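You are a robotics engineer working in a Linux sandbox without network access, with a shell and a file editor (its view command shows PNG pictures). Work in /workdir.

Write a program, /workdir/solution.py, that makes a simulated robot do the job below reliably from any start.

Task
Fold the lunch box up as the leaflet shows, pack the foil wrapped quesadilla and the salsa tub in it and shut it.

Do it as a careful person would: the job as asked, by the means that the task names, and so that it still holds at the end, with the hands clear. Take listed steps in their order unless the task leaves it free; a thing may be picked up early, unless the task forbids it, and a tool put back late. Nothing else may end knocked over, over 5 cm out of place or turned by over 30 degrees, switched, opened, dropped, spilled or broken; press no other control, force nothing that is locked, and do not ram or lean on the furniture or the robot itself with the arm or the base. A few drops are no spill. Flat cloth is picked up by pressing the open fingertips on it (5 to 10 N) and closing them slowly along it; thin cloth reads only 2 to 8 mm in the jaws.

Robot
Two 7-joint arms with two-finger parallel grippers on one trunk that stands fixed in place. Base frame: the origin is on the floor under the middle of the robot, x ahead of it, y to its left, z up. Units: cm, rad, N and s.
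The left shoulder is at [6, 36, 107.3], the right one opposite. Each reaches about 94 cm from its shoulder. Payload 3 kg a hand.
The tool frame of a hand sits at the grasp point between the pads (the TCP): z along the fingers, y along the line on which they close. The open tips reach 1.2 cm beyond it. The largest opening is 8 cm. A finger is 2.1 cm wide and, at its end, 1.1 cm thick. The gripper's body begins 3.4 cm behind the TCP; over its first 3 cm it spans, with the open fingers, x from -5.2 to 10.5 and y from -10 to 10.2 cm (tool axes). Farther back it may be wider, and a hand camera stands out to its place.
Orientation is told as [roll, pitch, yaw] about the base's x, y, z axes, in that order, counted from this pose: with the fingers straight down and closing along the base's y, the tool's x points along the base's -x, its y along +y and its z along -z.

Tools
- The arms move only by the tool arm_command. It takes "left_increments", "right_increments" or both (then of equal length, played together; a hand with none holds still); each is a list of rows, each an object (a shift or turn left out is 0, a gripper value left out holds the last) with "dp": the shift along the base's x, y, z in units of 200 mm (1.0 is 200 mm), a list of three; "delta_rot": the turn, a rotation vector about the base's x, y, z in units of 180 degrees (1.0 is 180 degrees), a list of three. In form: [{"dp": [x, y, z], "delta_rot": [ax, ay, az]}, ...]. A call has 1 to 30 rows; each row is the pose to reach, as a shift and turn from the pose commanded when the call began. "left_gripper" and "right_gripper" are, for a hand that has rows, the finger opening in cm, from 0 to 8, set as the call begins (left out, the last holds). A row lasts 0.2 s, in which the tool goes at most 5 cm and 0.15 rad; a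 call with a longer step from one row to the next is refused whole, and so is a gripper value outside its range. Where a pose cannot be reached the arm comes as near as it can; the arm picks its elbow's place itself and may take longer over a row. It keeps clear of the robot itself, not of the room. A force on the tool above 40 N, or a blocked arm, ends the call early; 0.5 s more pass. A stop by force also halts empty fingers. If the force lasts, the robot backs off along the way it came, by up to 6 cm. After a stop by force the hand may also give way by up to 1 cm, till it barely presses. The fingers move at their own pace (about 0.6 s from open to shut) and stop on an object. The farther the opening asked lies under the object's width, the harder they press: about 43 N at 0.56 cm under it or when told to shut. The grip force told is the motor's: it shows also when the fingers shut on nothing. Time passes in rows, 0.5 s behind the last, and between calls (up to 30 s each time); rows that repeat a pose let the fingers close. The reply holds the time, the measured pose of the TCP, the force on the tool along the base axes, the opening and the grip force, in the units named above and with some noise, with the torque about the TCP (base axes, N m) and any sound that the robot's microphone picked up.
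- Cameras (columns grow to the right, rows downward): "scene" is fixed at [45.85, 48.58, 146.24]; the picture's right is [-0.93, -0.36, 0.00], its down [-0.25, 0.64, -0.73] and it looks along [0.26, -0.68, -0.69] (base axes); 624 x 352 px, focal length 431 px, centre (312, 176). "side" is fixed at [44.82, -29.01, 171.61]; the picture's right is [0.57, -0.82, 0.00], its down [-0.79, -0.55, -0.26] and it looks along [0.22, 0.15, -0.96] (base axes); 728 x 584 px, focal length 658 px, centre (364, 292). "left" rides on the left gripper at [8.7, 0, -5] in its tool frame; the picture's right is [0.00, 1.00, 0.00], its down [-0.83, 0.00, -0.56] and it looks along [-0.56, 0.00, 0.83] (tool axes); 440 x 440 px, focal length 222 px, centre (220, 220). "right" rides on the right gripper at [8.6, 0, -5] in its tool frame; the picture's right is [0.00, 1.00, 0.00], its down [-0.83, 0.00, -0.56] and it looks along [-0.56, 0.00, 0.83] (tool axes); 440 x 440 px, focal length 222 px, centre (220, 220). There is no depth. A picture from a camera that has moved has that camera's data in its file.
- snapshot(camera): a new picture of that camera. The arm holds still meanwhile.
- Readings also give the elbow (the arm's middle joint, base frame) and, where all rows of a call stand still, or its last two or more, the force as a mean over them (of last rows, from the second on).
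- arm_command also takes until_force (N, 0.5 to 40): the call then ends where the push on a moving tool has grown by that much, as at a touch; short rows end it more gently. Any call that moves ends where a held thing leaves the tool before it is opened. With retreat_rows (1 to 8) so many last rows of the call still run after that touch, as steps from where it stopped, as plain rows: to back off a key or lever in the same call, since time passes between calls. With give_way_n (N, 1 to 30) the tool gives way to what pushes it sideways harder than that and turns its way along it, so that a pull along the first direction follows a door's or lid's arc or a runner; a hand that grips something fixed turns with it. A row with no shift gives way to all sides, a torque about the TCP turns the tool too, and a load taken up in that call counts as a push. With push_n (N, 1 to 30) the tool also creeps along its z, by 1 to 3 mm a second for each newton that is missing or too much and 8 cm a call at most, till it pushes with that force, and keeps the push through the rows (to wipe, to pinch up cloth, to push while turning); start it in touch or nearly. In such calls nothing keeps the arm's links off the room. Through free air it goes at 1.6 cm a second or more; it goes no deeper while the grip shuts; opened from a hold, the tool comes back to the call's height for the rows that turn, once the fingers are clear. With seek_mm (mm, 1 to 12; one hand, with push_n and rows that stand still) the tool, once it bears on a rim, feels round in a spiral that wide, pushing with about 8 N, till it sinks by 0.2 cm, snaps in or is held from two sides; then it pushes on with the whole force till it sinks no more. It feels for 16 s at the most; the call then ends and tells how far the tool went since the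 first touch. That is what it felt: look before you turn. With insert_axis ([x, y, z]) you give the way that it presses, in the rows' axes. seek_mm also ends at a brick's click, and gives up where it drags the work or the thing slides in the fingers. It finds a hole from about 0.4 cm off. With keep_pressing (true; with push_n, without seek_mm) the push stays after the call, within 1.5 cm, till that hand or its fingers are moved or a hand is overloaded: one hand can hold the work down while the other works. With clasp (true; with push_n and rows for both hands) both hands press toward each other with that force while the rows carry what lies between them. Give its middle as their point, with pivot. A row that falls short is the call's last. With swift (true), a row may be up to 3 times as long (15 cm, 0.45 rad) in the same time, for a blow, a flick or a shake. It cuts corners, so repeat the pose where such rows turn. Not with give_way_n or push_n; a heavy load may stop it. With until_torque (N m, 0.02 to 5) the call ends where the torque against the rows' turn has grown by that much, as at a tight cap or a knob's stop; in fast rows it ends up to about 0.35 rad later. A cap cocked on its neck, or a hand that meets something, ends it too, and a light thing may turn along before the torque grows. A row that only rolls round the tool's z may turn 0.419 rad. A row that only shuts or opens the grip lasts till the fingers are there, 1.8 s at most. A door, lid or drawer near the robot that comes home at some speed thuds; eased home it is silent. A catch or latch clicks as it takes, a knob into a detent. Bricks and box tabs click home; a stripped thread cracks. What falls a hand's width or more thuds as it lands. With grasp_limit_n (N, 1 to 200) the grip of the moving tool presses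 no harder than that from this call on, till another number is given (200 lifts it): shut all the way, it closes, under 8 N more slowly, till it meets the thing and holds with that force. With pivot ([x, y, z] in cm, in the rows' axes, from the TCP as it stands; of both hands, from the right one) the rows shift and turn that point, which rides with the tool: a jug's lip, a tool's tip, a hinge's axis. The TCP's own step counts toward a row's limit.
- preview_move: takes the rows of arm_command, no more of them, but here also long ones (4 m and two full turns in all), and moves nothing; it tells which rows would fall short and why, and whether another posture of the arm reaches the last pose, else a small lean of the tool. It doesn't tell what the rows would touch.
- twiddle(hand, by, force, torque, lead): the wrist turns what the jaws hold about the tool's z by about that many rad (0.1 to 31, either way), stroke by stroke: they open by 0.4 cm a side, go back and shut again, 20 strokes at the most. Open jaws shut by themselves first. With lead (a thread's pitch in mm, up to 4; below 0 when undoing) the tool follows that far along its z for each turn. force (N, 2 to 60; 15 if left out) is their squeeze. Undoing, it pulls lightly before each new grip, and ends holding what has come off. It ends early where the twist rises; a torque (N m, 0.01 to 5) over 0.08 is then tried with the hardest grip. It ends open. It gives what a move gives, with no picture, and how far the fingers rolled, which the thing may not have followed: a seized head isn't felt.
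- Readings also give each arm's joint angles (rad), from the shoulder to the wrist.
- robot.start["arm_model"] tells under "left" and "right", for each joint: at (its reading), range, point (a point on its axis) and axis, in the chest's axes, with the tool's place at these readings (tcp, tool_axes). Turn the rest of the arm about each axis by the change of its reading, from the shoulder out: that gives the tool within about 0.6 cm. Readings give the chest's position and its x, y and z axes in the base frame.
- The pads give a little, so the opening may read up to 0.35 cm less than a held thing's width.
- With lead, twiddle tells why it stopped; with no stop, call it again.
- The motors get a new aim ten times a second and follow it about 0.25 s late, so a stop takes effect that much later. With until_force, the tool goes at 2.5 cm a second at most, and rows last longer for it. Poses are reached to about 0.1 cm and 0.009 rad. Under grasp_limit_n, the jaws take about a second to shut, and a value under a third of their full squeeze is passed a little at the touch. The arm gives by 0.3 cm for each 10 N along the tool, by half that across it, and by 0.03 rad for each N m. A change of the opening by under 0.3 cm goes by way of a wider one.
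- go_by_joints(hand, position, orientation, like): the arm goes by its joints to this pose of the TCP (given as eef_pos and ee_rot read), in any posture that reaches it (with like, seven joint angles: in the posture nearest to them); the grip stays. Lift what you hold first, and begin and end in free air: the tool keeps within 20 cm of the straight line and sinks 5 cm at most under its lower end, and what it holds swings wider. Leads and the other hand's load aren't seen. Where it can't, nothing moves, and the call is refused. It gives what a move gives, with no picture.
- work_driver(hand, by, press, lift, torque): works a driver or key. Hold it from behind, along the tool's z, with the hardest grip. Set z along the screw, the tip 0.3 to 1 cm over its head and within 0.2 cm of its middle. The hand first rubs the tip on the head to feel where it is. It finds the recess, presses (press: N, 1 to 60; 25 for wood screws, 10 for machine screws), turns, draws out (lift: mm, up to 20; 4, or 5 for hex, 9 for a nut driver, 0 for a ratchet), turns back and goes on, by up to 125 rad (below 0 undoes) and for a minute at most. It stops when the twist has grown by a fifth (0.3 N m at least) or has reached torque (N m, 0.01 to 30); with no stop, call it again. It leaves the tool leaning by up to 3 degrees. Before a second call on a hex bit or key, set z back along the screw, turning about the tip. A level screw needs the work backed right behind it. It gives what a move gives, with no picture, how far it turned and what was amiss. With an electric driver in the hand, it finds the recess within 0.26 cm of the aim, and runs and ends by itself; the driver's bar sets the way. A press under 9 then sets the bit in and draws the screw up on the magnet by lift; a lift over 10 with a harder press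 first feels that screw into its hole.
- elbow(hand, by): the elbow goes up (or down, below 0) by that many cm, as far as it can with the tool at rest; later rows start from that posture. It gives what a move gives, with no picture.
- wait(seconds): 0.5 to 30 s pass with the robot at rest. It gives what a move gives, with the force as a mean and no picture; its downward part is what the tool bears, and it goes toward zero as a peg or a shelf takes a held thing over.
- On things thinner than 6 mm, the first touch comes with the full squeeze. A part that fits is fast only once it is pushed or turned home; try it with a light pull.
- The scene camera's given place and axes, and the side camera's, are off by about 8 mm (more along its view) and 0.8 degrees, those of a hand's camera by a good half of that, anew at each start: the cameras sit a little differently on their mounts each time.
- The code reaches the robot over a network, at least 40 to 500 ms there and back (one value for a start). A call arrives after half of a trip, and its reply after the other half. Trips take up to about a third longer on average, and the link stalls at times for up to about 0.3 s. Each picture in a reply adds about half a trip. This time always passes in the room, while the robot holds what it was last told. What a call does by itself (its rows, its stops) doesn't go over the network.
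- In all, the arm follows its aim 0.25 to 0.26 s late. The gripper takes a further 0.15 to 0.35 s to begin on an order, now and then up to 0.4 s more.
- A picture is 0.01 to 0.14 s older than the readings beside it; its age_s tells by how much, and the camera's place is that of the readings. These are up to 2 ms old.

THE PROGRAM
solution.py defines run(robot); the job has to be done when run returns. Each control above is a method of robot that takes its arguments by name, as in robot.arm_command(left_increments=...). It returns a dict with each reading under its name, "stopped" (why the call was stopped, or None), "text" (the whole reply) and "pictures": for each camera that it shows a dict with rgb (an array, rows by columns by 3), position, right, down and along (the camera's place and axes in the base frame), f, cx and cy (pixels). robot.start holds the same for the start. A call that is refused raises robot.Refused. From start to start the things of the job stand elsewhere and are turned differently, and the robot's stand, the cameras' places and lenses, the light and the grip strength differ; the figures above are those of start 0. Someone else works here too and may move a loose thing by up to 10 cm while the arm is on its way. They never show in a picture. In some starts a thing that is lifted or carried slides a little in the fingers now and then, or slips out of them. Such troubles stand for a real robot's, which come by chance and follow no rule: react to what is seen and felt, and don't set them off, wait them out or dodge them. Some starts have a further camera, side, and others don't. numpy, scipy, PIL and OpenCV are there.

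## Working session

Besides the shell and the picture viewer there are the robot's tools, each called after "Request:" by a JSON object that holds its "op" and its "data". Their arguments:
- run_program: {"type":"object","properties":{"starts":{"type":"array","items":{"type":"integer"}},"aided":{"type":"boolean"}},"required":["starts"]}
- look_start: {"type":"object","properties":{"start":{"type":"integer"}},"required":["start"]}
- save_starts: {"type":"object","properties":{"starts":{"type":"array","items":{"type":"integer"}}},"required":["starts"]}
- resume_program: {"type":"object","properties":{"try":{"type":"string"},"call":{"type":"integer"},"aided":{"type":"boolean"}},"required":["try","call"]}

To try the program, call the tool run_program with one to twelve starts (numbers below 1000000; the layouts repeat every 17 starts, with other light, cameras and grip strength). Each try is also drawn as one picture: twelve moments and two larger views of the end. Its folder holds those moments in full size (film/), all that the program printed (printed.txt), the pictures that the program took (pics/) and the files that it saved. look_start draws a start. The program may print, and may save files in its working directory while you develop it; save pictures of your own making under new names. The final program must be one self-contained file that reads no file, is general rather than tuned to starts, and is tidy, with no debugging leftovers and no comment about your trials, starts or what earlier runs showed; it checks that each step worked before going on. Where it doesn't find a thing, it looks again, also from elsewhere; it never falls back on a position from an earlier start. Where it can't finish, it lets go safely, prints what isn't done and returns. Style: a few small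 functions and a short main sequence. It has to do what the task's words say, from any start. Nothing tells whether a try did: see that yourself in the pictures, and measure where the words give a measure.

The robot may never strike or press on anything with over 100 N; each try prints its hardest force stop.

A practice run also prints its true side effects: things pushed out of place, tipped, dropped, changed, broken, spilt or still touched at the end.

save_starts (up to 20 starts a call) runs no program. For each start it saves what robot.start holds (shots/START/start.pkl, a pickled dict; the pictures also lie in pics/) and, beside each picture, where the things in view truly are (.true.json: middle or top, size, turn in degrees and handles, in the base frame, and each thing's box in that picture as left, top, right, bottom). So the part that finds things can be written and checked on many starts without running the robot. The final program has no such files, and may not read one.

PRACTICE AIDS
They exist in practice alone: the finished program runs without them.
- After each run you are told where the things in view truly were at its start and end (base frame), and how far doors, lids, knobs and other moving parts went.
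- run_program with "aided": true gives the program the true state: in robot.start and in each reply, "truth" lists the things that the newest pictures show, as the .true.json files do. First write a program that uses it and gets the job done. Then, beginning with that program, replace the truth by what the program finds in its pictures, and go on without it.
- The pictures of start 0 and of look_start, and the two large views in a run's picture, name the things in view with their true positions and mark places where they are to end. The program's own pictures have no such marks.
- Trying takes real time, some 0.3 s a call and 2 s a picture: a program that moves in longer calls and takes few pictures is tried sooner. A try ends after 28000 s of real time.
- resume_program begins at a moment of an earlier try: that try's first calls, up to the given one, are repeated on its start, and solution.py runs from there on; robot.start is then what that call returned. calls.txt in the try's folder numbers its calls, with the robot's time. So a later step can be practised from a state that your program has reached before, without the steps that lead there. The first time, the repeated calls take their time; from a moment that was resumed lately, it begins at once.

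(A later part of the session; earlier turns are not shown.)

```bash
cd /workdir; ls; wc -l src/*; cat src/a_core.py
```

```text
__pycache__
dev
lg.sh
mk.sh
mk2.sh
mkd.sh
pics
res.sh
runs
shots
solution.py
src
src_086
start0
  240 src/a_core.py
  211 src/b_sight.py
   73 src/c_job.py
  655 src/d_steps.py
   98 src/probe.py
   18 src/x1.py
    9 src/x2.py
 1304 total
"""Folds the flat lunch box up, packs the quesadilla and the salsa tub in it and shuts it.

Lengths are in cm, angles in degrees. Places on the box are given as (u, v, w): from the middle of its floor
toward the working arm's own side, toward the lid, and up. So one routine serves either arm.
"""
import re
from contextlib import suppress

import cv2
import numpy as np
from scipy.optimize import least_squares
from scipy.spatial.transform import Rotation

X, Y, Z = np.eye(3)
DOWN = np.diag([-1., 1., -1.])


class Failed(Exception):
    """A step did not do what it should."""


def check(ok, problem):
    if not ok:
        raise Failed(problem)


# ---------------------------------------------------------------- geometry

def sind(a):
    return np.sin(np.radians(a))


def cosd(a):
    return np.cos(np.radians(a))


def wrap(a):
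    return (a + 180) % 360 - 180


def rot(axis, a):
    return Rotation.from_rotvec(np.radians(a) * axis).as_matrix()


def turn_between(start, end):
    return Rotation.from_matrix(end @ start.T).as_rotvec()


def hand(camera, lean=0., roll=0.):
    """Fingers down with the camera at this azimuth; lean tilts the wrist away from the camera, roll across it."""
    return rot(Z, camera + 180) @ rot(Y, lean) @ rot(X, roll) @ DOWN


def keyed(a, table):
    """The table's other columns, interpolated at a in its first."""
    first, *others = np.transpose(table)
    return [np.interp(a, first, column) for column in others]


class Frame:
    """A place and a turn on the table; with side -1 it is mirrored, for the left arm."""

    def __init__(self, origin, yaw, side=1):
        self.origin, self.yaw, self.side = np.array(origin, float), yaw, side
        self.axes = rot(Z, yaw) @ np.diag([side, 1, 1])

    def of(self, arm):
        return Frame(self.origin, self.yaw, arm.side)

    def point(self, local):
        return self.origin + np.asarray(local, float) @ self.axes.T

    def local(self, point):
        return (point - self.origin) @ self.axes

    def pose(self, local, turn, tool_point=(0, 0, 1.2)):
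        """The tool pose that puts a point of the tool, by default the middle of its tips, at this place."""
        turn = self.axes @ turn
        return self.point(local) - turn @ tool_point, turn @ np.diag([1, self.side, 1])

    def offset(self, pose, by):
        return pose[0] + self.axes @ by, pose[1]


# ---------------------------------------------------------------- arms

def rows_through(start, paths, step, turn):
    """Cuts the arms' paths into rows of poses that are at most step and turn apart."""
    rows = [start]
    for goals in zip(*paths):
        legs = [(p, R, q - p, turn_between(R, S)) for (p, R), (q, S) in zip(rows[-1], goals)]
        count = max(max(1, np.linalg.norm(d) / step, np.linalg.norm(r) / turn) for _, _, d, r in legs)
        for f in np.linspace(0, 1, int(np.ceil(count)) + 1)[1:]:
            rows.append([(p + f * d, Rotation.from_rotvec(f * r).as_matrix() @ R) for p, R, d, r in legs])
    return rows[1:]


class Rig:
    """The robot, its last reply and the clicks that it has heard."""

    def __init__(self, robot):
        self.robot, self.reply, self.clicks = robot, robot.start, 0
        self.left, self.right = self.arms = Arm(self, 'left', -1), Arm(self, 'right', 1)
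        self.left.other, self.right.other = self.right, self.left

    def call(self, control, **arguments):
        try:
            self.reply = {**self.reply, 'stopped': None, 'text': '', **getattr(self.robot, control)(**arguments)}
        except self.robot.Refused as refusal:
            raise Failed(f'the robot refused: {refusal}')
        self.clicks += ' '.join(re.findall('heard.*', self.reply['text'])).count('click')
        if self.reply['stopped']:
            for arm in self.arms:
                arm.aim = arm.pose
        return self.reply['stopped']

    def play(self, paths, step=4.5, turn=.14, **options):
        """Moves arms together along lists of poses. A thing leaving the fingers only interrupts the move."""
        rows = rows_through([arm.aim for arm in paths], paths.values(), step, turn)
        while rows:
            part = rows[:30]
            for arm, poses in zip(paths, zip(*part)):
                p, R = arm.aim
                options[arm.name + '_increments'] = [
                    dict(dp=((q - p) / 20).tolist(), delta_rot=(turn_between(R, S) / np.pi).tolist()) for q, S in poses]
                arm.aim = poses[-1]
            stopped = self.call('arm_command', **options)
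            check(not stopped or 'left the tool' in stopped, stopped)
            rows = rows[int(re.search(r'\d+', stopped)[0]) if stopped else 30:]
            if stopped:
                rows = rows_through([arm.aim for arm in paths], zip(*rows), step, turn)
        for arm in paths:
            miss = np.linalg.norm(arm.pose[0] - arm.aim[0])
            short = miss > 2 and 'push_n' not in options
            if short or 'push_n' in options or (miss > .4 and np.linalg.norm(arm.force) < 3):
                arm.aim = arm.pose
            check(not short, f'the {arm.name} arm fell short')


class Arm:
    def __init__(self, rig, name, side):
        self.rig, self.name, self.side = rig, name, side
        self.aim = self.pose

    def reading(self, name):
        return np.array(self.rig.reply[f'{self.name}_{name}'], float)

    @property
    def pose(self):
        return self.reading('eef_pos'), Rotation.from_euler('xyz', self.reading('ee_rot')).as_matrix() @ DOWN

    @property
    def force(self):
        return self.reading('contact_force')

    @property
    def gap(self):
        return float(self.reading('finger_gap'))

    def move(self, *path, grip=None, **options):
        if grip is not None:
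            options[self.name + '_gripper'] = grip
        self.rig.play({self: path}, **options)

    def stay(self, rows=2, **options):
        self.move(*[self.aim] * rows, **options)

    def shift(self, by, **options):
        self.move((self.aim[0] + by, self.aim[1]), **options)

    def reach(self, *path, **options):
        """Moves, then takes out the error that is left."""
        self.move(*path, **options)
        if np.linalg.norm(self.pose[0] - path[-1][0]) > .07:
            self.aim = self.pose
            self.move(path[-1])

    def feel(self, pose):
        """Goes slowly toward a pose. Tells whether it got there without meeting anything."""
        with suppress(Failed):
            self.move(pose, step=.35, until_force=5)
            return True

    def chain(self, angles):
        """The tool's place and axes, and the places of the joints, at these joint angles."""
        start = self.rig.robot.start
        model, place, turn, joints = start['arm_model'][self.name], np.array(start['chest position']), np.eye(3), []
        for axis, point, a in zip(np.array(model['axis']), model['point'], angles - model['at']):
            joints.append(place + turn @ point)
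            turn = turn @ rot(axis, np.degrees(a))
            place = joints[-1] - turn @ point
        return place + turn @ model['tcp'], turn @ np.transpose(model['tool_axes']), joints

    def posture(self, pose, elbow_out, bend):
        """Joint angles for a pose, with the elbow that far outside the upright plane through shoulder and tool.

        With None for that, the forearm stays untwisted.
        """
        (p, R), k = pose, -self.side
        low, high = np.transpose(self.rig.robot.start['arm_model'][self.name]['range'])
        shoulder = self.chain(low)[2][1]
        bearing = np.arctan2(p[1] - shoulder[1], p[0] - shoulder[0])
        roll = (k * (np.arctan2(R[1, 0], R[0, 0]) - bearing) + np.pi - 2.35) % (2 * np.pi) - 3.93
        usual = np.array([-k * bearing, .3, 0, 2.2, 0, bend, roll])
        outward = k * np.array([-np.sin(bearing), np.cos(bearing), 0])

        def misfit(angles):
            place, axes, joints = self.chain(angles)
            swivel = angles[4] if elbow_out is None else .2 * ((joints[3] - shoulder) @ outward - elbow_out)
            return np.r_[place - p, 20 * turn_between(R, axes), swivel, .05 * (angles - usual)]
        first = np.clip(usual, low + .1, high - .1)
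        return least_squares(misfit, first, bounds=(low + .05, high - .05), xtol=1e-4, ftol=1e-4).x

    def fly(self, pose, via=0 * Z, grip=None, elbow_out=0., bend=.6):
        """Goes by the joints to a place off the pose, in a posture fit for the work there, and straight on to it."""
        over = pose[0] + via
        if self.aim[0][2] < over[2] - .5:
            self.shift((over[2] - self.aim[0][2]) * Z)
        if grip is not None and abs(self.gap - grip) > .3:
            self.stay(grip=grip)
        stopped = self.rig.call('go_by_joints', hand=self.name, position=over.tolist(),
                                orientation=Rotation.from_matrix(pose[1] @ DOWN).as_euler('xyz').tolist(),
                                like=self.posture(pose, elbow_out, bend).tolist())
        self.aim = self.pose
        check(not stopped, stopped)
        if via.any():
            self.move(pose)

    def press(self, newtons):
        """From 5 mm above the card, presses on it with this force and none sideways."""
        self.shift(-(.5 + newtons / 50) * Z, step=.2)
        for _ in range(3):
            error = self.force - newtons * Z
            if np.abs(error).max() < 2.2:
                break
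            self.move(*[(self.aim[0] + np.clip(error / [50, 50, 32], -.4, .4), self.aim[1])] * 3)

    def let_go(self, back=6., gap=2.5):
        self.stay(grip=gap, grasp_limit_n=200)
        self.shift(-back * self.aim[1][:, 2])
```

```bash
cd /workdir; cat src/c_job.py; cat src/d_steps.py
```

```text
# ---------------------------------------------------------------- keeping track of things

class Job(Rig):
    """The robot with what it knows of the table, the box and the food, and what each hand holds."""

    def __init__(self, robot):
        super().__init__(robot)
        self.sight, self.box = Sight(), Thing('lunch box', lunch_box())
        self.food = Thing('quesadilla', QUESADILLA), Thing('salsa tub', TUB)
        self.pictures, self.packed = [], []
        self.holder = self.grip = self.carried = self.edge = self.right_end = None

    def at(self, x, y):
        """The frame of a box that stands there, square to the robot."""
        return Frame((x, y, self.sight.table), -90)

    def frame(self, arm):
        return self.box.frame.of(arm)

    def snap(self, *arms, gap=0.):
        pictures = []
        for arm in arms:
            self.call('snapshot', camera=arm.name)
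            pictures.append(Picture(self.reply['pictures'][arm.name], arm.name, gap))
        return pictures

    def survey(self):
        """Pictures the table all round from above."""
        def pose(arm, camera):
            return self.at(50, -10).of(arm).pose((19, 0, 28), hand(camera))
        for arm in self.arms:
            arm.fly(pose(arm, 270), grip=None if self.carried else 8)
        self.pictures = []
        for camera in (200, 270, 450, 360):
            self.play({arm: [pose(arm, 360), pose(arm, camera)] if camera == 450 else [pose(arm, camera)]
                       for arm in self.arms})
            self.pictures += self.snap(*self.arms)

    def find_box(self, pictures, creases=(), spread=40, **options):
        box = self.box
        yaws = np.arange(-spread, spread, 4) + (box.frame.yaw if box.frame else 0)
        box.frame = self.sight.search(box, pictures, yaws)[1]
        check(self.sight.fit(box, pictures, creases, **options) > .5, 'the box is not in sight')

    def find_food(self, food, pictures):
        """Searches all of the table that the right arm serves, except where the box is."""
        blocked = [c[0] for c in self.box.corners(self.box.frame, self.box.folds) if c[..., 2].min() < self.sight.table + 1]
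        blocked.append(np.array([(0, 10), (120, 10), (120, 60), (0, 60)]))
        yaws, before = range(0, 360, 10) if food is self.food[0] else [0], food.frame
        for _ in range(3):
            score, food.frame = self.sight.search(food, pictures, yaws, blocked)
            if score > .55 and self.sight.fit(food, pictures, reaches=(8, 5, 4)) > .55:
                return
            blocked.append(food.corners(food.frame, food.folds)[0][0])
        food.frame = before
        raise Failed(f'the {food.name} is not in sight')

    def park(self, arm):
        arm.fly(self.at(52, -10).of(arm).pose((23, 0, 23), hand(0)))

    def view(self, arm, u=15.):
        x, y, _ = self.box.frame.origin
        arm.fly(self.at(np.clip(x + 2, 44, 56), y).of(arm).pose((u, 0, 23), hand(0)), elbow_out=1 - arm.side)

    def look(self, arm, expected=None, fly=True):
        """Measures where the box is, and the creases for which an angle is expected."""
        if fly:
            self.view(arm)
        self.box.folds.update(expected or {})
        check(self.sight.fit(self.box, self.snap(arm), list(expected or ())) > .4, 'the box is not as expected')
        return self.frame(arm)


# ---------------------------------------------------------------- fingers on the card

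def face(crease, flat, up, a, r):
    """The point r from the crease on the outside of a panel that is folded by a, and the outside's normal."""
    normal = sind(a) * flat - cosd(a) * up
    return crease + r * (cosd(a) * flat + sind(a) * up) + .15 * normal, normal


def bearing(frame, contact, turn, gap=0., toward=None, overlap=0.):
    """The pose in which a fingertip bears on a panel: the one that lies toward a direction, or else both, shut."""
    point, normal = contact
    sides = (-1, 1) if toward is None else (np.sign(turn[:, 1] @ toward),)
    finger = np.array([(x, k * (gap / 2 + back * (1.1 + .41 * d)), 1.2 - d)
                       for k in sides for x in (-1, 1) for back in (0, 1) for d in (0, 1.6)])
    tip = np.array([0, np.mean(sides) * (gap / 2 + (1.1 + .41 * overlap if overlap else .55)), 1.2 - overlap])
    return frame.pose(point + normal * ((tip - finger) @ turn.T @ normal).max(), turn, tip)


def standing(frame, u, v, w, turn):
    """The pose with the fingertips over (u, v) and their lowest corner at w."""
    return frame.pose((u, v, w + .9 * abs(turn[2, 0])), turn)


def on_front(frame, u, lean, fold, depth=2.2, tipped=0.):
    """The pose that grips the front wall at this fold, with the floor tipped up about its back crease."""
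    foot, a = np.array([u, 5.27 - 10.54 * cosd(tipped), .15 + 10.54 * sind(tipped)]), fold + tipped
    return frame.pose(foot + (4.93 - depth) * np.array([0, -cosd(a), sind(a)]), rot(X, 90 - a) @ hand(0, lean))


def grip_card(arm):
    arm.stay(grip=0)
    check(.12 < arm.gap < .6, 'the card is not in the fingers')


def stand_on(arm, frame, u, v, turn, newtons):
    arm.reach(standing(frame, u, v, .8, turn))
    arm.press(newtons)


def lift_off(arm, height=0.):
    arm.shift(1.6 * Z, step=.5)
    if height:
        arm.shift(height * Z)


# ---------------------------------------------------------------- making room

def feel_table(job):
    arm = job.left
    x, y, _ = max(job.box.frame.point(PRESS_POINTS.reshape(-1, 3)), key=lambda point: -abs(point[1] + 3))
    arm.fly(job.at(x, y).of(arm).pose((0, 0, 2), hand(0)), 10 * Z, 0, elbow_out=3)
    arm.stay(10, push_n=5)
    check(arm.force[2] > 2.5, 'the table was not felt')
    job.sight.table = arm.aim[0][2] - 1.5
    lift_off(arm)
    job.park(arm)


def get_bearings(job):
    """Finds the blank, then learns from it the table's height and how the cameras sit."""
    job.survey()
    job.sight.learn_wood(job.pictures)
    job.find_box(job.pictures, spread=180, calibrate=True)
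    feel_table(job)
    job.find_box(job.pictures, spread=8, calibrate=True)
    job.edge, job.right_end = job.sight.table_sides(job.pictures)
    for food in job.food:
        job.find_food(food, job.pictures)


def grasp_turn(job, food):
    """The turn of the hand that closes across the food and keeps best clear of the wall beside the table."""
    def cost(option):
        camera, skew = option
        outline = np.array([(10.5, 0, 0), (-5.2, 0, 0), (2.2, 10.2, 0), (2.2, -10.2, 0), (-2.2, 10.2, 0), (-2.2, -10.2, 0)])
        beyond = job.right_end + 1 - food.frame.origin[1] - (outline @ hand(camera)[1]).min()
        return max(beyond, 0) + abs(skew) / 15 * (food is job.food[0]) + abs(camera - 180) / 200
    skews = range(-30, 31, 15) if food is job.food[0] else range(0, 180, 15)
    options = [(food.frame.yaw % 180 + half + skew, skew) for half in (0, 180, 360) for skew in skews]
    return hand(min((option for option in options if 95 < option[0] < 395), key=cost)[0])


def pick(job, food):
    """Takes the food by its upper part, so that the hand need not go deep into the box."""
    arm = job.right
    if job.carried is food and arm.gap > 3:
        return
    job.carried = None

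    def pose(height):
        return food.frame.point((0, 0, height)), grasp_turn(job, food)

    def still_there():
        return job.sight.fills_outline(food, *job.snap(arm, gap=arm.gap))
    for _ in range(5):
        before = food.frame.origin
        arm.fly(pose(11), 3 * Z, 7.4)
        job.find_food(food, job.snap(arm))
        if np.linalg.norm(food.frame.origin - before) > 2.5:
            continue
        arm.reach(pose(4), step=3)
        if arm.feel(pose(food.height + .25)) and still_there():
            arm.stay(3, grip=0, grasp_limit_n=15)
            if 3.5 < arm.gap < 5.2:
                job.carried = food
                return arm.shift(4 * Z, step=2)
            arm.stay(grip=7.4)
    raise Failed(f'the {food.name} is not in the fingers')


def put(job, pose):
    """Lowers the food until it stands, and lets go."""
    arm, food = job.right, job.carried
    check(arm.gap > 3, f'the {food.name} slipped out')
    arm.feel(pose)
    check(arm.gap > 3 and arm.pose[0][2] < pose[0][2] + 1.3, f'the {food.name} met something on its way down')
    arm.stay(grip=arm.gap + .6, grasp_limit_n=200)
    job.carried = None
    arm.shift(4 * Z, step=1.5)


def set_aside(job, food):
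    """Moves food that lies within the sweep of the flaps to a free place by the table's right end."""
    sight = job.sight
    if not job.carried and food.corners(food.frame, food.folds)[0][..., 1].max() < -36.5:
        return
    free = np.uint8(sight.map(job.pictures, 0, like_wood) > .4)
    for thing in job.food:
        outline = thing.corners(thing.frame, thing.folds)[0][0]
        cv2.fillConvexPoly(free, sight.cells(outline), int(thing is food), shift=4)
        cv2.polylines(free, [sight.cells(outline)], True, int(thing is food), 7 if thing is food else 1, shift=4)
    y = max(job.right_end + 12, -43)
    room = cv2.distanceTransform(free, cv2.DIST_L2, 3)[:, np.searchsorted(sight.ys, y)] * sight.CELL
    x = sight.xs[(10 * np.minimum(room, 6.5) - abs(sight.xs - 50)).argmax()]
    pick(job, food)
    food.frame = Frame((x, y, sight.table), 0)
    job.right.move((food.frame.point((0, 0, 6)), hand(180)), (food.frame.point((0, 0, 4)), hand(180)), step=3)
    job.snap(job.right)
    put(job, (food.frame.point((0, 0, food.height + .2)), hand(180)))
    job.right.shift(6 * Z)
    job.find_food(food, job.snap(job.right))


PRESS_POINTS = np.array([[(-10.3, 7.5, 0), (10.3, 7.5, 0)], [(0, -3, 0), (0, 19, 0)],
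                         [(-10.5, -2, 0), (5, 17, 0)], [(10.5, -2, 0), (-5, 17, 0)]])


def drag(job, goal):
    """Two fingertips pull the blank along. It slips under them, so they go a quarter farther than it should."""
    start, middle = job.box.frame, np.array([0, 4, 0])
    turn = np.clip(1.25 * wrap(goal.yaw - start.yaw), -50, 50)
    shift = 1.25 * (goal.point(middle) - start.point(middle))

    def frame_at(f):
        yaw = start.yaw + f * turn
        return Frame(start.point(middle) + f * shift - rot(Z, yaw) @ middle, yaw)

    def azimuth(pair):
        return np.degrees(np.arctan2(*(pair[0] - pair[1])[1::-1]))

    def awkward(pair):
        nearest = min(frame_at(f).point(pair)[:, 0].min() for f in (0, 1))
        return abs(wrap(start.yaw + azimuth(pair) + turn / 2 - 72)) + 20 * max(0, job.edge + 3 - nearest)
    pair = min([*PRESS_POINTS, *PRESS_POINTS[:, ::-1]], key=awkward)

    def poses(fractions, heights):
        return {arm: [frame_at(f).pose(point + w * Z, hand(azimuth(pair) + 90 + 90 * arm.side)) for f in fractions]
                for arm, point, w in zip(job.arms, pair, heights)}
    for arm, (pose,) in poses([0], (8, 8)).items():
        arm.fly(pose, grip=0, elbow_out=4 if arm is job.left or pose[0][0] > job.left.aim[0][0] else -2)
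    job.play(poses([0], (.7, .7)), step=2)
    job.play({arm: [arm.aim] * 5 for arm in job.arms}, push_n=7)
    job.box.frame = frame_at(.5)
    with suppress(Failed):
        job.play(poses(np.linspace(0, 1, 8)[1:], [arm.aim[0][2] - 1.2 - start.origin[2] for arm in job.arms]), step=1)
        job.box.frame = frame_at(.8)
    job.play({arm: [(arm.aim[0] + w * Z, arm.aim[1]) for w in (.2, .5, 1.5, 8)] for arm in job.arms})


def bring_to_edge(job):
    """Turns the blank in the open, then lays it with its front wall over the table's edge."""
    for _ in range(12):
        for arm in job.arms:
            job.view(arm)
        job.find_box(job.snap(*job.arms), ('front', 'back') if job.box.folds['front'] else ())
        goal, (u, v, _) = job.at(job.edge + 7.2, -9), job.at(job.edge + 7.2, -9).local(job.box.frame.origin)
        turn = abs(wrap(goal.yaw - job.box.frame.yaw))
        if turn < 4 and abs(u) < 1.5 and abs(v) < .8:
            return
        drag(job, goal if turn < 25 else job.at(max(job.edge + 13, 40), -11))
    raise Failed('the blank does not follow the fingers')


# ---------------------------------------------------------------- front and back walls

def lift_front(job):
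    """The right hand holds the blank down while a pad of the left lifts the overhanging wall, then grips it."""
    left, right = job.arms
    frame, turn = job.frame(left), rot(X, 17) @ hand(0, -8)

    def pad(a, overlap, bite, gap=7.):
        r = 4.93 - bite
        edge = face(np.array([6.1, -5.27, .15]), -Y, Z, a, r)[0]
        return frame.pose(edge + overlap * rot(X, 17) @ -Z, turn, (0, -np.sign(turn[1, 1]) * gap / 2, 1.2))
    left.fly(pad(0, -3.5, -2.5), 6 * Z, 7, elbow_out=7)
    right.fly(standing(job.frame(right), 6, 5.8, 4, hand(0, -6)), 4 * Z, 8, elbow_out=7)
    right.reach(standing(job.frame(right), 6, 5.8, .8, hand(0, -6)))
    left.reach(*[pad(0, 1.2, bite) for bite in (-1.5, -.6, .4)], step=.5)
    right.press(26)
    job.box.frame = Frame(frame.point((0, .5, 0)), frame.yaw)
    frame = job.frame(left)
    lifting = (0, 1.2, 0), (12, 1.2, .2), (25, 1.2, .15), (40, 1.63, .1), (60, 2.2, .1)
    left.move(*[pad(a, *keyed(a, lifting)) for a in (3, 7, 12, 18, 25, 32, 39, 46, 53, 60, 67)], step=1)
    for gap in (4.5, 2, 0):
        left.move(pad(69, 2.2, 0, max(gap, .3)), grip=gap)
    check(.12 < left.gap < .6, 'the front wall is not in the fingers')


def raise_front(job):
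    """Creases the back wall by tipping the floor up, and folds the front wall far over so that it stays up."""
    left, right = job.arms
    bring_to_edge(job)
    lift_front(job)
    frame, turn = job.frame(right), hand(270, 30)

    def wall(fold, tipped=0):
        return on_front(frame.of(left), 6.1, -8, fold, tipped=tipped)
    lift_off(right)
    right.move(standing(frame, 11.4, 12, 3, hand(0)), standing(frame, 11.4, 12, 3, turn), standing(frame, 11.4, 7.8, 1.5, turn))
    stand_on(right, frame, 11.4, 7.8, turn, 14)
    left.move(*[wall(69 - a, a) for a in (*range(0, 69, 4), *range(60, 19, -5))], step=1.5)
    lift_off(right)
    right.move(standing(frame, 11.4, 10, 8, turn), standing(frame, 11.4, 20, 14, turn))
    left.move(wall(65, 5), wall(80, 2.5), wall(88, 2))
    left.move(wall(90), wall(90), grip=1)
    left.reach(wall(90))
    grip_card(left)
    left.move(*[wall(a) for a in (95, 100, 105, 110, 114, 118, *range(112, 71, -8))], step=1.5)
    left.let_go()
    job.look(right, dict(front=60, back=19))
    check(job.box.folds['front'] > 45 and job.box.folds['back'] > 9, 'the walls did not take their creases')


def raise_back(job):
    """The left hand pins a side flap while the right sweeps the lid, and with it the back wall, far over."""
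    left, right = job.arms
    frame, turn, start = job.frame(right), hand(270, 20), job.box.folds['back']
    crease = np.array([3.5, 5.27, .15])

    def by_edge(a, overlap, behind=0):
        return frame.pose(face(crease + behind * Y, Y, Z, a, 19.7)[0], turn, (1, 0, 1.2 - overlap))

    def by_face(a, r=None):
        return frame.pose(face(crease, Y, Z, a, r or np.interp(a, (75, 110, 140), (17.7, 16, 12)))[0], turn, (1, 0, 1.2))
< truncated lines 330-373 >
...=3)
    grip_card(arm)
    arm.shift(max(arm.force[2] - 2, 0) / 33 * Z)
    job.holder, job.grip, job.box.folds['front'] = arm, grip, first
    swing_front(job, fold)


def carry_box(job, goal):
    start, (p, R) = job.box.frame, job.holder.aim
    end = goal.point(start.local(p)), goal.axes @ start.axes.T @ R
    job.holder.move((p + .4 * Z, R), goal.offset(end, .4 * Z), step=2.5, turn=.08)
    job.holder.move(end, step=.2)
    job.box.frame = goal


def hold_box(job, arm, grip, place):
    """Has the arm hold the box by its front wall at this place. Returns the box's frame for the other arm."""
    goal = job.at(*place)

    def off():
        return np.linalg.norm(job.box.frame.origin - goal.origin) + abs(wrap(job.box.frame.yaw - goal.yaw)) / 3
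    for _ in range(4):
        if (job.holder, job.grip) != (arm, grip) or arm.gap < .12:
            release(job)
            job.park(arm.other)
            job.look(arm, {crease: job.box.folds[crease] for crease in ('front', 'back')})
            take_hold(job, arm, grip if grip is LOCKED or off() < 4 else CARRYING)
        if off() > 2.5:
            carry_box(job, goal)
        if job.grip is grip:
            frame = job.look(arm.other, dict(back=job.box.folds['back']))
            if off() < 2.5:
                return frame
    raise Failed('the box does not stay at its place')


# For each angle of an ear: the hand's camera, lean and roll, and the finger's place along and up the ear.
BACK_EAR_PAD = ((-18, 5, -30, 0, 4.2, 2.8), (0, 0, -30, 0, 4.1, 2.8), (30, -15, -30, 8, 3.8, 2.7),
                (60, -65, -30, 15, 3.6, 2.7), (90, -75, -28, 20, 3.6, 2.8))
BACK_EAR = (40, -80, -31, 12, 3.6, 2.8), (80, -88, -31, 14, 3.5, 2.8), (120, -95, -26, 20, 3.3, 3), (168, -98, -23, 23, 3.1, 3)
FRONT_EAR = (0, -20, -22, 0, 3.3, 2.2),
FRONT_EAR_LOCKED = (0, -30, -22, 10, 3.3, 2.6), (70, -60, -22, 20, 3.3, 2.8)


def on_ear(job, arm, wall, a, table, gap=0.):
    camera, lean, roll, r, up = keyed(a, table)
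    k, fold = (1 if wall == 'back' else -1), job.box.folds[wall]
    if table is BACK_EAR:
        lean += .35 * (88 - fold) * np.clip(a / 60 - 1, 0, 1)
    contact = face(np.array([8, k * (5.27 + up * cosd(fold)), .15 + up * sind(fold)]), X, rot(X, k * fold) @ Z, a, r)
    return bearing(job.frame(arm), contact, hand(camera, lean, roll), gap, contact[1] if gap else None)


def start_back_ear(job, arm):
    """A pad reaches in behind the ear, under the lid's wing, and turns it out to where shut fingers can get at it."""
    frame = job.frame(arm)
    path = [on_ear(job, arm, 'back', a, BACK_EAR_PAD, 7) for a in (-18, *range(-10, 101, 10), *range(90, 49, -10))]
    arm.fly(frame.offset(path[0], (5, 0, 3)), 5 * Z, 7, elbow_out=4 - 6 * arm.side)
    arm.move(frame.offset(path[0], (2.5, 0, .5)), path[0], step=3)
    arm.move(*path[1:], frame.offset(path[-1], (2, 0, 5.5)), step=1.5)
    job.box.folds[arm.name + ' back ear'] = 50


def fold_ear(job, arm, wall, table, start, top, **posture):
    """Folds an ear over to top; it springs back to about half of that."""
    frame = job.frame(arm)
    path = [on_ear(job, arm, wall, a, table) for a in np.linspace(start, top, 16)]
    first = frame.offset(path[0], (0, -1.2 * (start == 0), 0))
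    arm.fly(frame.offset(first, (3, 0, 6)), grip=0, **posture)
    arm.move(frame.offset(first, (1, 0, 4)), first, step=3)
    arm.move(*path, *path[-3:], step=1.2)
    back = [on_ear(job, arm, wall, a, table) for a in np.linspace(top, .42 * top, 8)]
    arm.move(*back, frame.offset(back[-1], (1, 0, 5)), step=2.5)
    job.box.folds[f'{arm.name} {wall} ear'] = .51 * top


def on_flap(a, r, v):
    return face(np.array([8.33, v, .15]), X, Z, a, r)


def crease_flap(job, arm, folds, top):
    """The holder lifts the box so that a finger gets under the side flap's end, which is then folded up to top."""
    frame, holder, turn, usual = job.frame(arm), job.holder, hand(0, -28), job.box.folds['front']
    swing_front(job, folds[0])
    p, R = holder.aim

    def lifted(f):
        return p + 4.3 * f * Z, frame.axes @ rot(-Y, 6 * f) @ frame.axes.T @ R

    def under(point, overlap):
        return frame.pose(point, turn, (-1, 0, 1.2 - overlap))

    def by_edge(a, overlap, out=0):
        return under((8.33 + 10.75 * cosd(a) + out, -3, .15 + 10.75 * sind(a)), overlap)
    holder.move(lifted(1), step=1)
    arm.fly(under((21, -3, 6.3), -2), 3 * Z, 0, elbow_out=4 - 6 * arm.side)
    arm.move(under((21, -3, 6.3), 3.5), under((19.7, -3, 6.3), 3.5), step=2)
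    fractions = np.linspace(0, 1, 8)
    job.play({arm: [under((19.5 - 2.9 * f ** 1.5, -3, 6.3 + .8 * f), 3.3) for f in fractions],
              holder: [lifted(1 - f) for f in fractions]}, step=.7)
    arm.move(*[by_edge(a, np.interp(a, (40, 70), (3.3, 2))) for a in range(45, 71, 5)], step=1.5)
    swing_front(job, folds[1])
    over = [bearing(frame, on_flap(a, 9, -3), turn) for a in np.linspace(72, top, 6)]
    arm.move(*over, *over[::-1], by_edge(60, 2), by_edge(50, 2), by_edge(42, 2, 1.5), by_edge(42, -5, 1.5), step=1.5)
    swing_front(job, usual)
    job.look(arm, {arm.name + ' side': 45, 'back': job.box.folds['back']})
    check(job.box.folds[arm.name + ' side'] > 30, 'the side flap does not stay up')


def roll_in(job, arm):
    """One finger stands the side flap up and rolls it over the ears, then the other closes on it from outside."""
    frame = job.frame(arm)

    def inner_wall(a):
        rim = min(.75 * a, 70)
        crease = np.array([8.33 - .7 * sind(rim), -.7, 5.24 + .7 * cosd(rim)])
        contact = face(crease, Z, -X, a, np.interp(a, (90, 145), (3.5, 3.4)))
        return bearing(frame, contact, hand(270, 0, np.interp(a, (40, 100), (20, 4))), 5, -X)
    start = min(job.box.folds[arm.name + ' side'] - 6, 46)
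    up = [bearing(frame, on_flap(a, 10.75, -.7), hand(270, 0, 20), 5, -X, 1.6) for a in np.linspace(start, 90, 8)]
    arm.fly(frame.offset(up[0], 1.5 * X), 6 * Z, 5, elbow_out=1 - 3 * arm.side)
    arm.move(*up, step=1.5)
    arm.move(*[inner_wall(a) for a in range(10, 141, 10)], step=1)
    arm.move(frame.pose((8, -.7, 1.9), hand(270, 0, 2)), step=.5)
    for gap in (3.2, 1.4):
        arm.stay(grip=gap)


def click_home(job, arm):
    """Pinches the double wall and presses on its rim with the palm until the tabs click into the floor."""
    pose = job.frame(arm).pose((8, -.7, 1.15), hand(270))
    for _ in range(3):
        arm.reach(pose, step=.3)
        arm.stay(3, grip=.85)
        arm.stay(12, push_n=28)
        arm.stay(3, grip=3)
        arm.aim = arm.pose
        if job.clicks >= 2:
            break
        arm.shift(Z)
        arm.stay(grip=1.4)
    arm.shift(7 * Z)
    check(job.clicks >= 2, 'the tabs did not click home')
    job.box.folds.update({f'{arm.name} {panel}': 90 for panel in ('side', 'rim', 'inner', 'front ear', 'back ear')}, front=88, back=88)


FIRST_PLACE, SECOND_PLACE, LAST_PLACE = (53, -10), (54, -17), (48, -5)


def fold_right_ears(job):
    arm = job.right
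    hold_box(job, job.left, LEANING, FIRST_PLACE)
    if job.box.folds['right back ear'] < 30:
        start_back_ear(job, arm)
    fold_ear(job, arm, 'front', FRONT_EAR, 0, 145, elbow_out=-2)
    job.look(arm, dict(back=job.box.folds['back']))
    fold_ear(job, arm, 'back', BACK_EAR, 30, 145)


def crease_right_flap(job):
    hold_box(job, job.left, LEANING, FIRST_PLACE)
    crease_flap(job, job.right, (78, 72), 97)


def fold_left_ears(job):
    arm = job.left
    hold_box(job, job.right, UPRIGHT, FIRST_PLACE)
    fold_ear(job, arm, 'front', FRONT_EAR, 0, 145, elbow_out=10)


def lock_right_side(job):
    """The left hand keeps both walls upright, by the back wall and the front ear, while the right rolls its side in."""
    left, right = job.arms
    frame = hold_box(job, right, UPRIGHT, FIRST_PLACE)

    def clamp(u, v, w):
        return frame.pose((u, v, w), hand(180, 75), (-1.05, 3.1, 1.2))
    swing_front(job, 90)
    left.fly(clamp(14, 11, 7.5), 4 * Z, 6.2, elbow_out=4)
    left.move(clamp(8, 11, 5.9), clamp(8, 6.2, 5.9), step=1.5)
    left.reach(clamp(7.5, 5.45, 4.9), step=.6)
    left.stay(8, push_n=15, insert_axis=[0, 0, -1], keep_pressing=True)
    release(job)
    job.look(right, {'front': 92, 'back': 87, 'right side': job.box.folds['right side']})
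    check(min(job.box.folds['front'], job.box.folds['back']) > 81, 'the walls are not held upright')
    job.clicks = 0
    roll_in(job, right)
    left.aim = left.pose
    left.shift(1.5 * Z, step=.3)
    left.move(frame.offset(left.aim, (7, 1, 1)), frame.offset(left.aim, (10, 1, 9)))
    click_home(job, right)


def crease_left_flap(job):
    arm = job.left
    hold_box(job, job.right, LOCKED, SECOND_PLACE)
    if job.box.folds['left back ear'] < 30:
        start_back_ear(job, arm)
    fold_ear(job, arm, 'back', BACK_EAR, 35, 163, elbow_out=-1, bend=-.3)
    fold_ear(job, arm, 'front', FRONT_EAR_LOCKED, 55, 168, elbow_out=10)
    crease_flap(job, arm, (88, 88), 88)


def lock_left_side(job):
    hold_box(job, job.right, LOCKED, SECOND_PLACE)
    job.clicks = 0
    roll_in(job, job.left)
    release(job)
    click_home(job, job.left)


# ---------------------------------------------------------------- packing and shutting

def place_box(job):
    """Carries the open box to where both hands can get at it from the sides."""
    left = job.left
    hold_box(job, left, LOCKED, LAST_PLACE)
    release(job)
    job.view(left, 17.5)


def pack(job, food):
    arm, (u, v, w) = job.right, ((2.1, -.45, 1.9) if food is job.food[0] else (-2.5, -1.5, 2.1))
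    pick(job, food)
    arm.move(job.frame(arm).pose((22, -3, 5), hand(270)))
    job.snap(arm)
    frame = job.look(job.left, fly=False).of(arm)
    arm.move(*[frame.pose(place, hand(270)) for place in ((16, -3, 8), (u, -3, 8), (u, v, 6.8))], step=3)
    put(job, frame.pose((u, v, w), hand(270)))
    job.packed.append(food)
    arm.move(frame.pose((u, -3, 9), hand(270)))
    job.snap(arm)
    arm.move(frame.pose((22, -3, 9), hand(270)))
    job.look(job.left, fly=False)


HINGE = np.array([0, 5.53, 5.18])


def along_lid(a):
    return np.array([0, -sind(a), cosd(a)])


def fold_wing(job, arm):
    """From the side, one finger turns the lid's wing in, and both then pinch it flat against the lid."""
    frame, turn = job.frame(arm), hand(180, 70)
    crease = HINGE + 6.5 * along_lid(-3) + 7.2 * X
    path = [bearing(frame, face(crease, X, -Y, a, 3), turn, 4, -Y) for a in (*range(0, 91, 10), *range(99, 136, 9))]
    arm.fly(frame.offset(path[0], (5, 1.2, 0)), 6 * Z, 4, elbow_out=2 - 2 * arm.side)
    arm.move(frame.offset(path[0], 1.2 * Y), *path, step=1.5)
    arm.move(*[frame.pose(crease + (-2.5, -.2, 0), turn)] * 6, step=.5, grip=0, grasp_limit_n=15)
    check(.35 < arm.gap < 2.2, 'the wing is not in the fingers')
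    job.box.folds[arm.name + ' wing'] = 103


def leave_wing(job, arm):
    arm.stay(grip=5, grasp_limit_n=200)
    arm.move(job.frame(arm).offset(arm.aim, (8, 0, 1)), step=2)


def astride(frame, lid, flap, roll):
    """One finger on the lid and the other on its tuck flap, which that sets to the given fold."""
    turn = rot(X, roll) @ hand(0, -8)
    reach = 10.17 + .15 * np.tan(np.radians(flap / 2)) - 3.5 * sind(flap - 90 + lid - roll) / sind(flap)
    return frame.pose(HINGE + X + reach * along_lid(lid) + .15 * along_lid(lid - 90), turn, (0, np.sign(turn[1, 1]) * 1.75, 1.2))


# For each angle of the lid: the tuck flap's fold and the hand's roll.
SHUTTING = (-3, 110, -30), (60, 112, 15), (68, 110, 14), (76, 100, 9), (84, 92, 3), (91.5, 90, 0)


def fold_wings(job):
    left, right = job.arms
    frame = job.look(left, dict(lid=job.box.folds['lid']))
    top = [frame.pose(HINGE + 3.5 * X + r * along_lid(-3), hand(0, -12)) for r in (15.6, 11.6)]
    left.fly(top[0], 3 * Z, 4, elbow_out=5)
    left.move(top[1], step=2)
    grip_card(left)
    fold_wing(job, right)
    left.let_go(5, 4)
    left.move(frame.offset(left.aim, 18 * X))
    fold_wing(job, left)
    leave_wing(job, right)


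def shut_lid(job):
    """The right hand folds the tuck flap and leads it in behind the front wall; the left holds lid, then box, still."""
    left, right = job.arms
    frame = job.look(right, {'lid': 0})
    crease, turn = HINGE + X + 10.17 * along_lid(-3), rot(X, -30) @ hand(0, -8)
    path = [bearing(frame, face(crease, along_lid(-3), along_lid(87), a, 3.3), turn, 3.5, -Y) for a in range(0, 101, 10)]
    right.fly(frame.offset(path[0], 1.5 * Y), 5 * Z, 3.5)
    right.move(*path, astride(frame, *SHUTTING[0]), step=1.5)
    leave_wing(job, left)
    job.box.folds['tuck'] = 110

    def rim(u, w):
        return job.frame(left).pose((u, 0, w), hand(180, 80), (-1.05, 0, 1.2))
    left.move(rim(15, 10), grip=6, step=2.5)
    frame = job.look(left, fly=False).of(right)
    left.move(rim(8.2, 7), step=2.5)
    left.reach(rim(8.05, 5.9))
    left.stay(8, push_n=15, insert_axis=[0, 0, -1], keep_pressing=True)
    right.move(*[astride(frame, a, *keyed(a, SHUTTING)) for a in (*range(0, 61, 5), 63, 66, 69, 72, 76, 80, 84, 88, 91.5)], step=1.2)
    lift_off(right, 8)
    left.aim = left.pose
    lift_off(left)
    left.move(frame.of(left).offset(left.aim, (8, 0, 8)))
    job.look(right, dict(lid=90, tuck=90))


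# ---------------------------------------------------------------- the job

def recover(job):
    """Frees both hands from the box and looks the table over afresh."""
    for arm in job.arms:
        arm.aim = arm.pose
        if arm is job.left or not job.carried:
            arm.stay(grip=max(arm.gap, 3), grasp_limit_n=200)
        arm.shift(Z, step=.5)
        arm.shift(-6 * arm.aim[1][:, 2], step=2)
        arm.shift(max(0, job.sight.table + 24 - arm.aim[0][2]) * Z)
    job.holder = job.grip = None
    if job.edge:
        job.survey()
        job.find_box(job.pictures, [crease for crease, fold in job.box.folds.items() if 5 < fold < 85])
        for food in job.food:
            if food not in (*job.packed, job.carried):
                job.find_food(food, job.pictures)


def attempt(job, step, *arguments):
    """Does a step, with two more tries if it fails. Returns None, or the last problem."""
    problem = None
    for _ in range(3):
        try:
            if problem:
                recover(job)
            return step(job, *arguments)
        except Failed as failure:
            problem = failure
    return problem


def run(robot):
    job = Job(robot)
    steps = [(get_bearings,), *[(set_aside, food) for food in job.food], (raise_front,), (raise_back,),
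             (fold_right_ears,), (crease_right_flap,), (fold_left_ears,), (lock_right_side,),
             (crease_left_flap,), (lock_left_side,), (place_box,), *[(pack, food) for food in job.food],
             (fold_wings,), (shut_lid,)]
    for number, step in enumerate(steps):
        problem = attempt(job, *step)
        if problem:
            print(f'Stopped: {problem}. Not done:', ', '.join(s[0].__name__.replace('_', ' ') for s in steps[number:]))
            return
    print('The lunch box is folded, packed and shut.')
```

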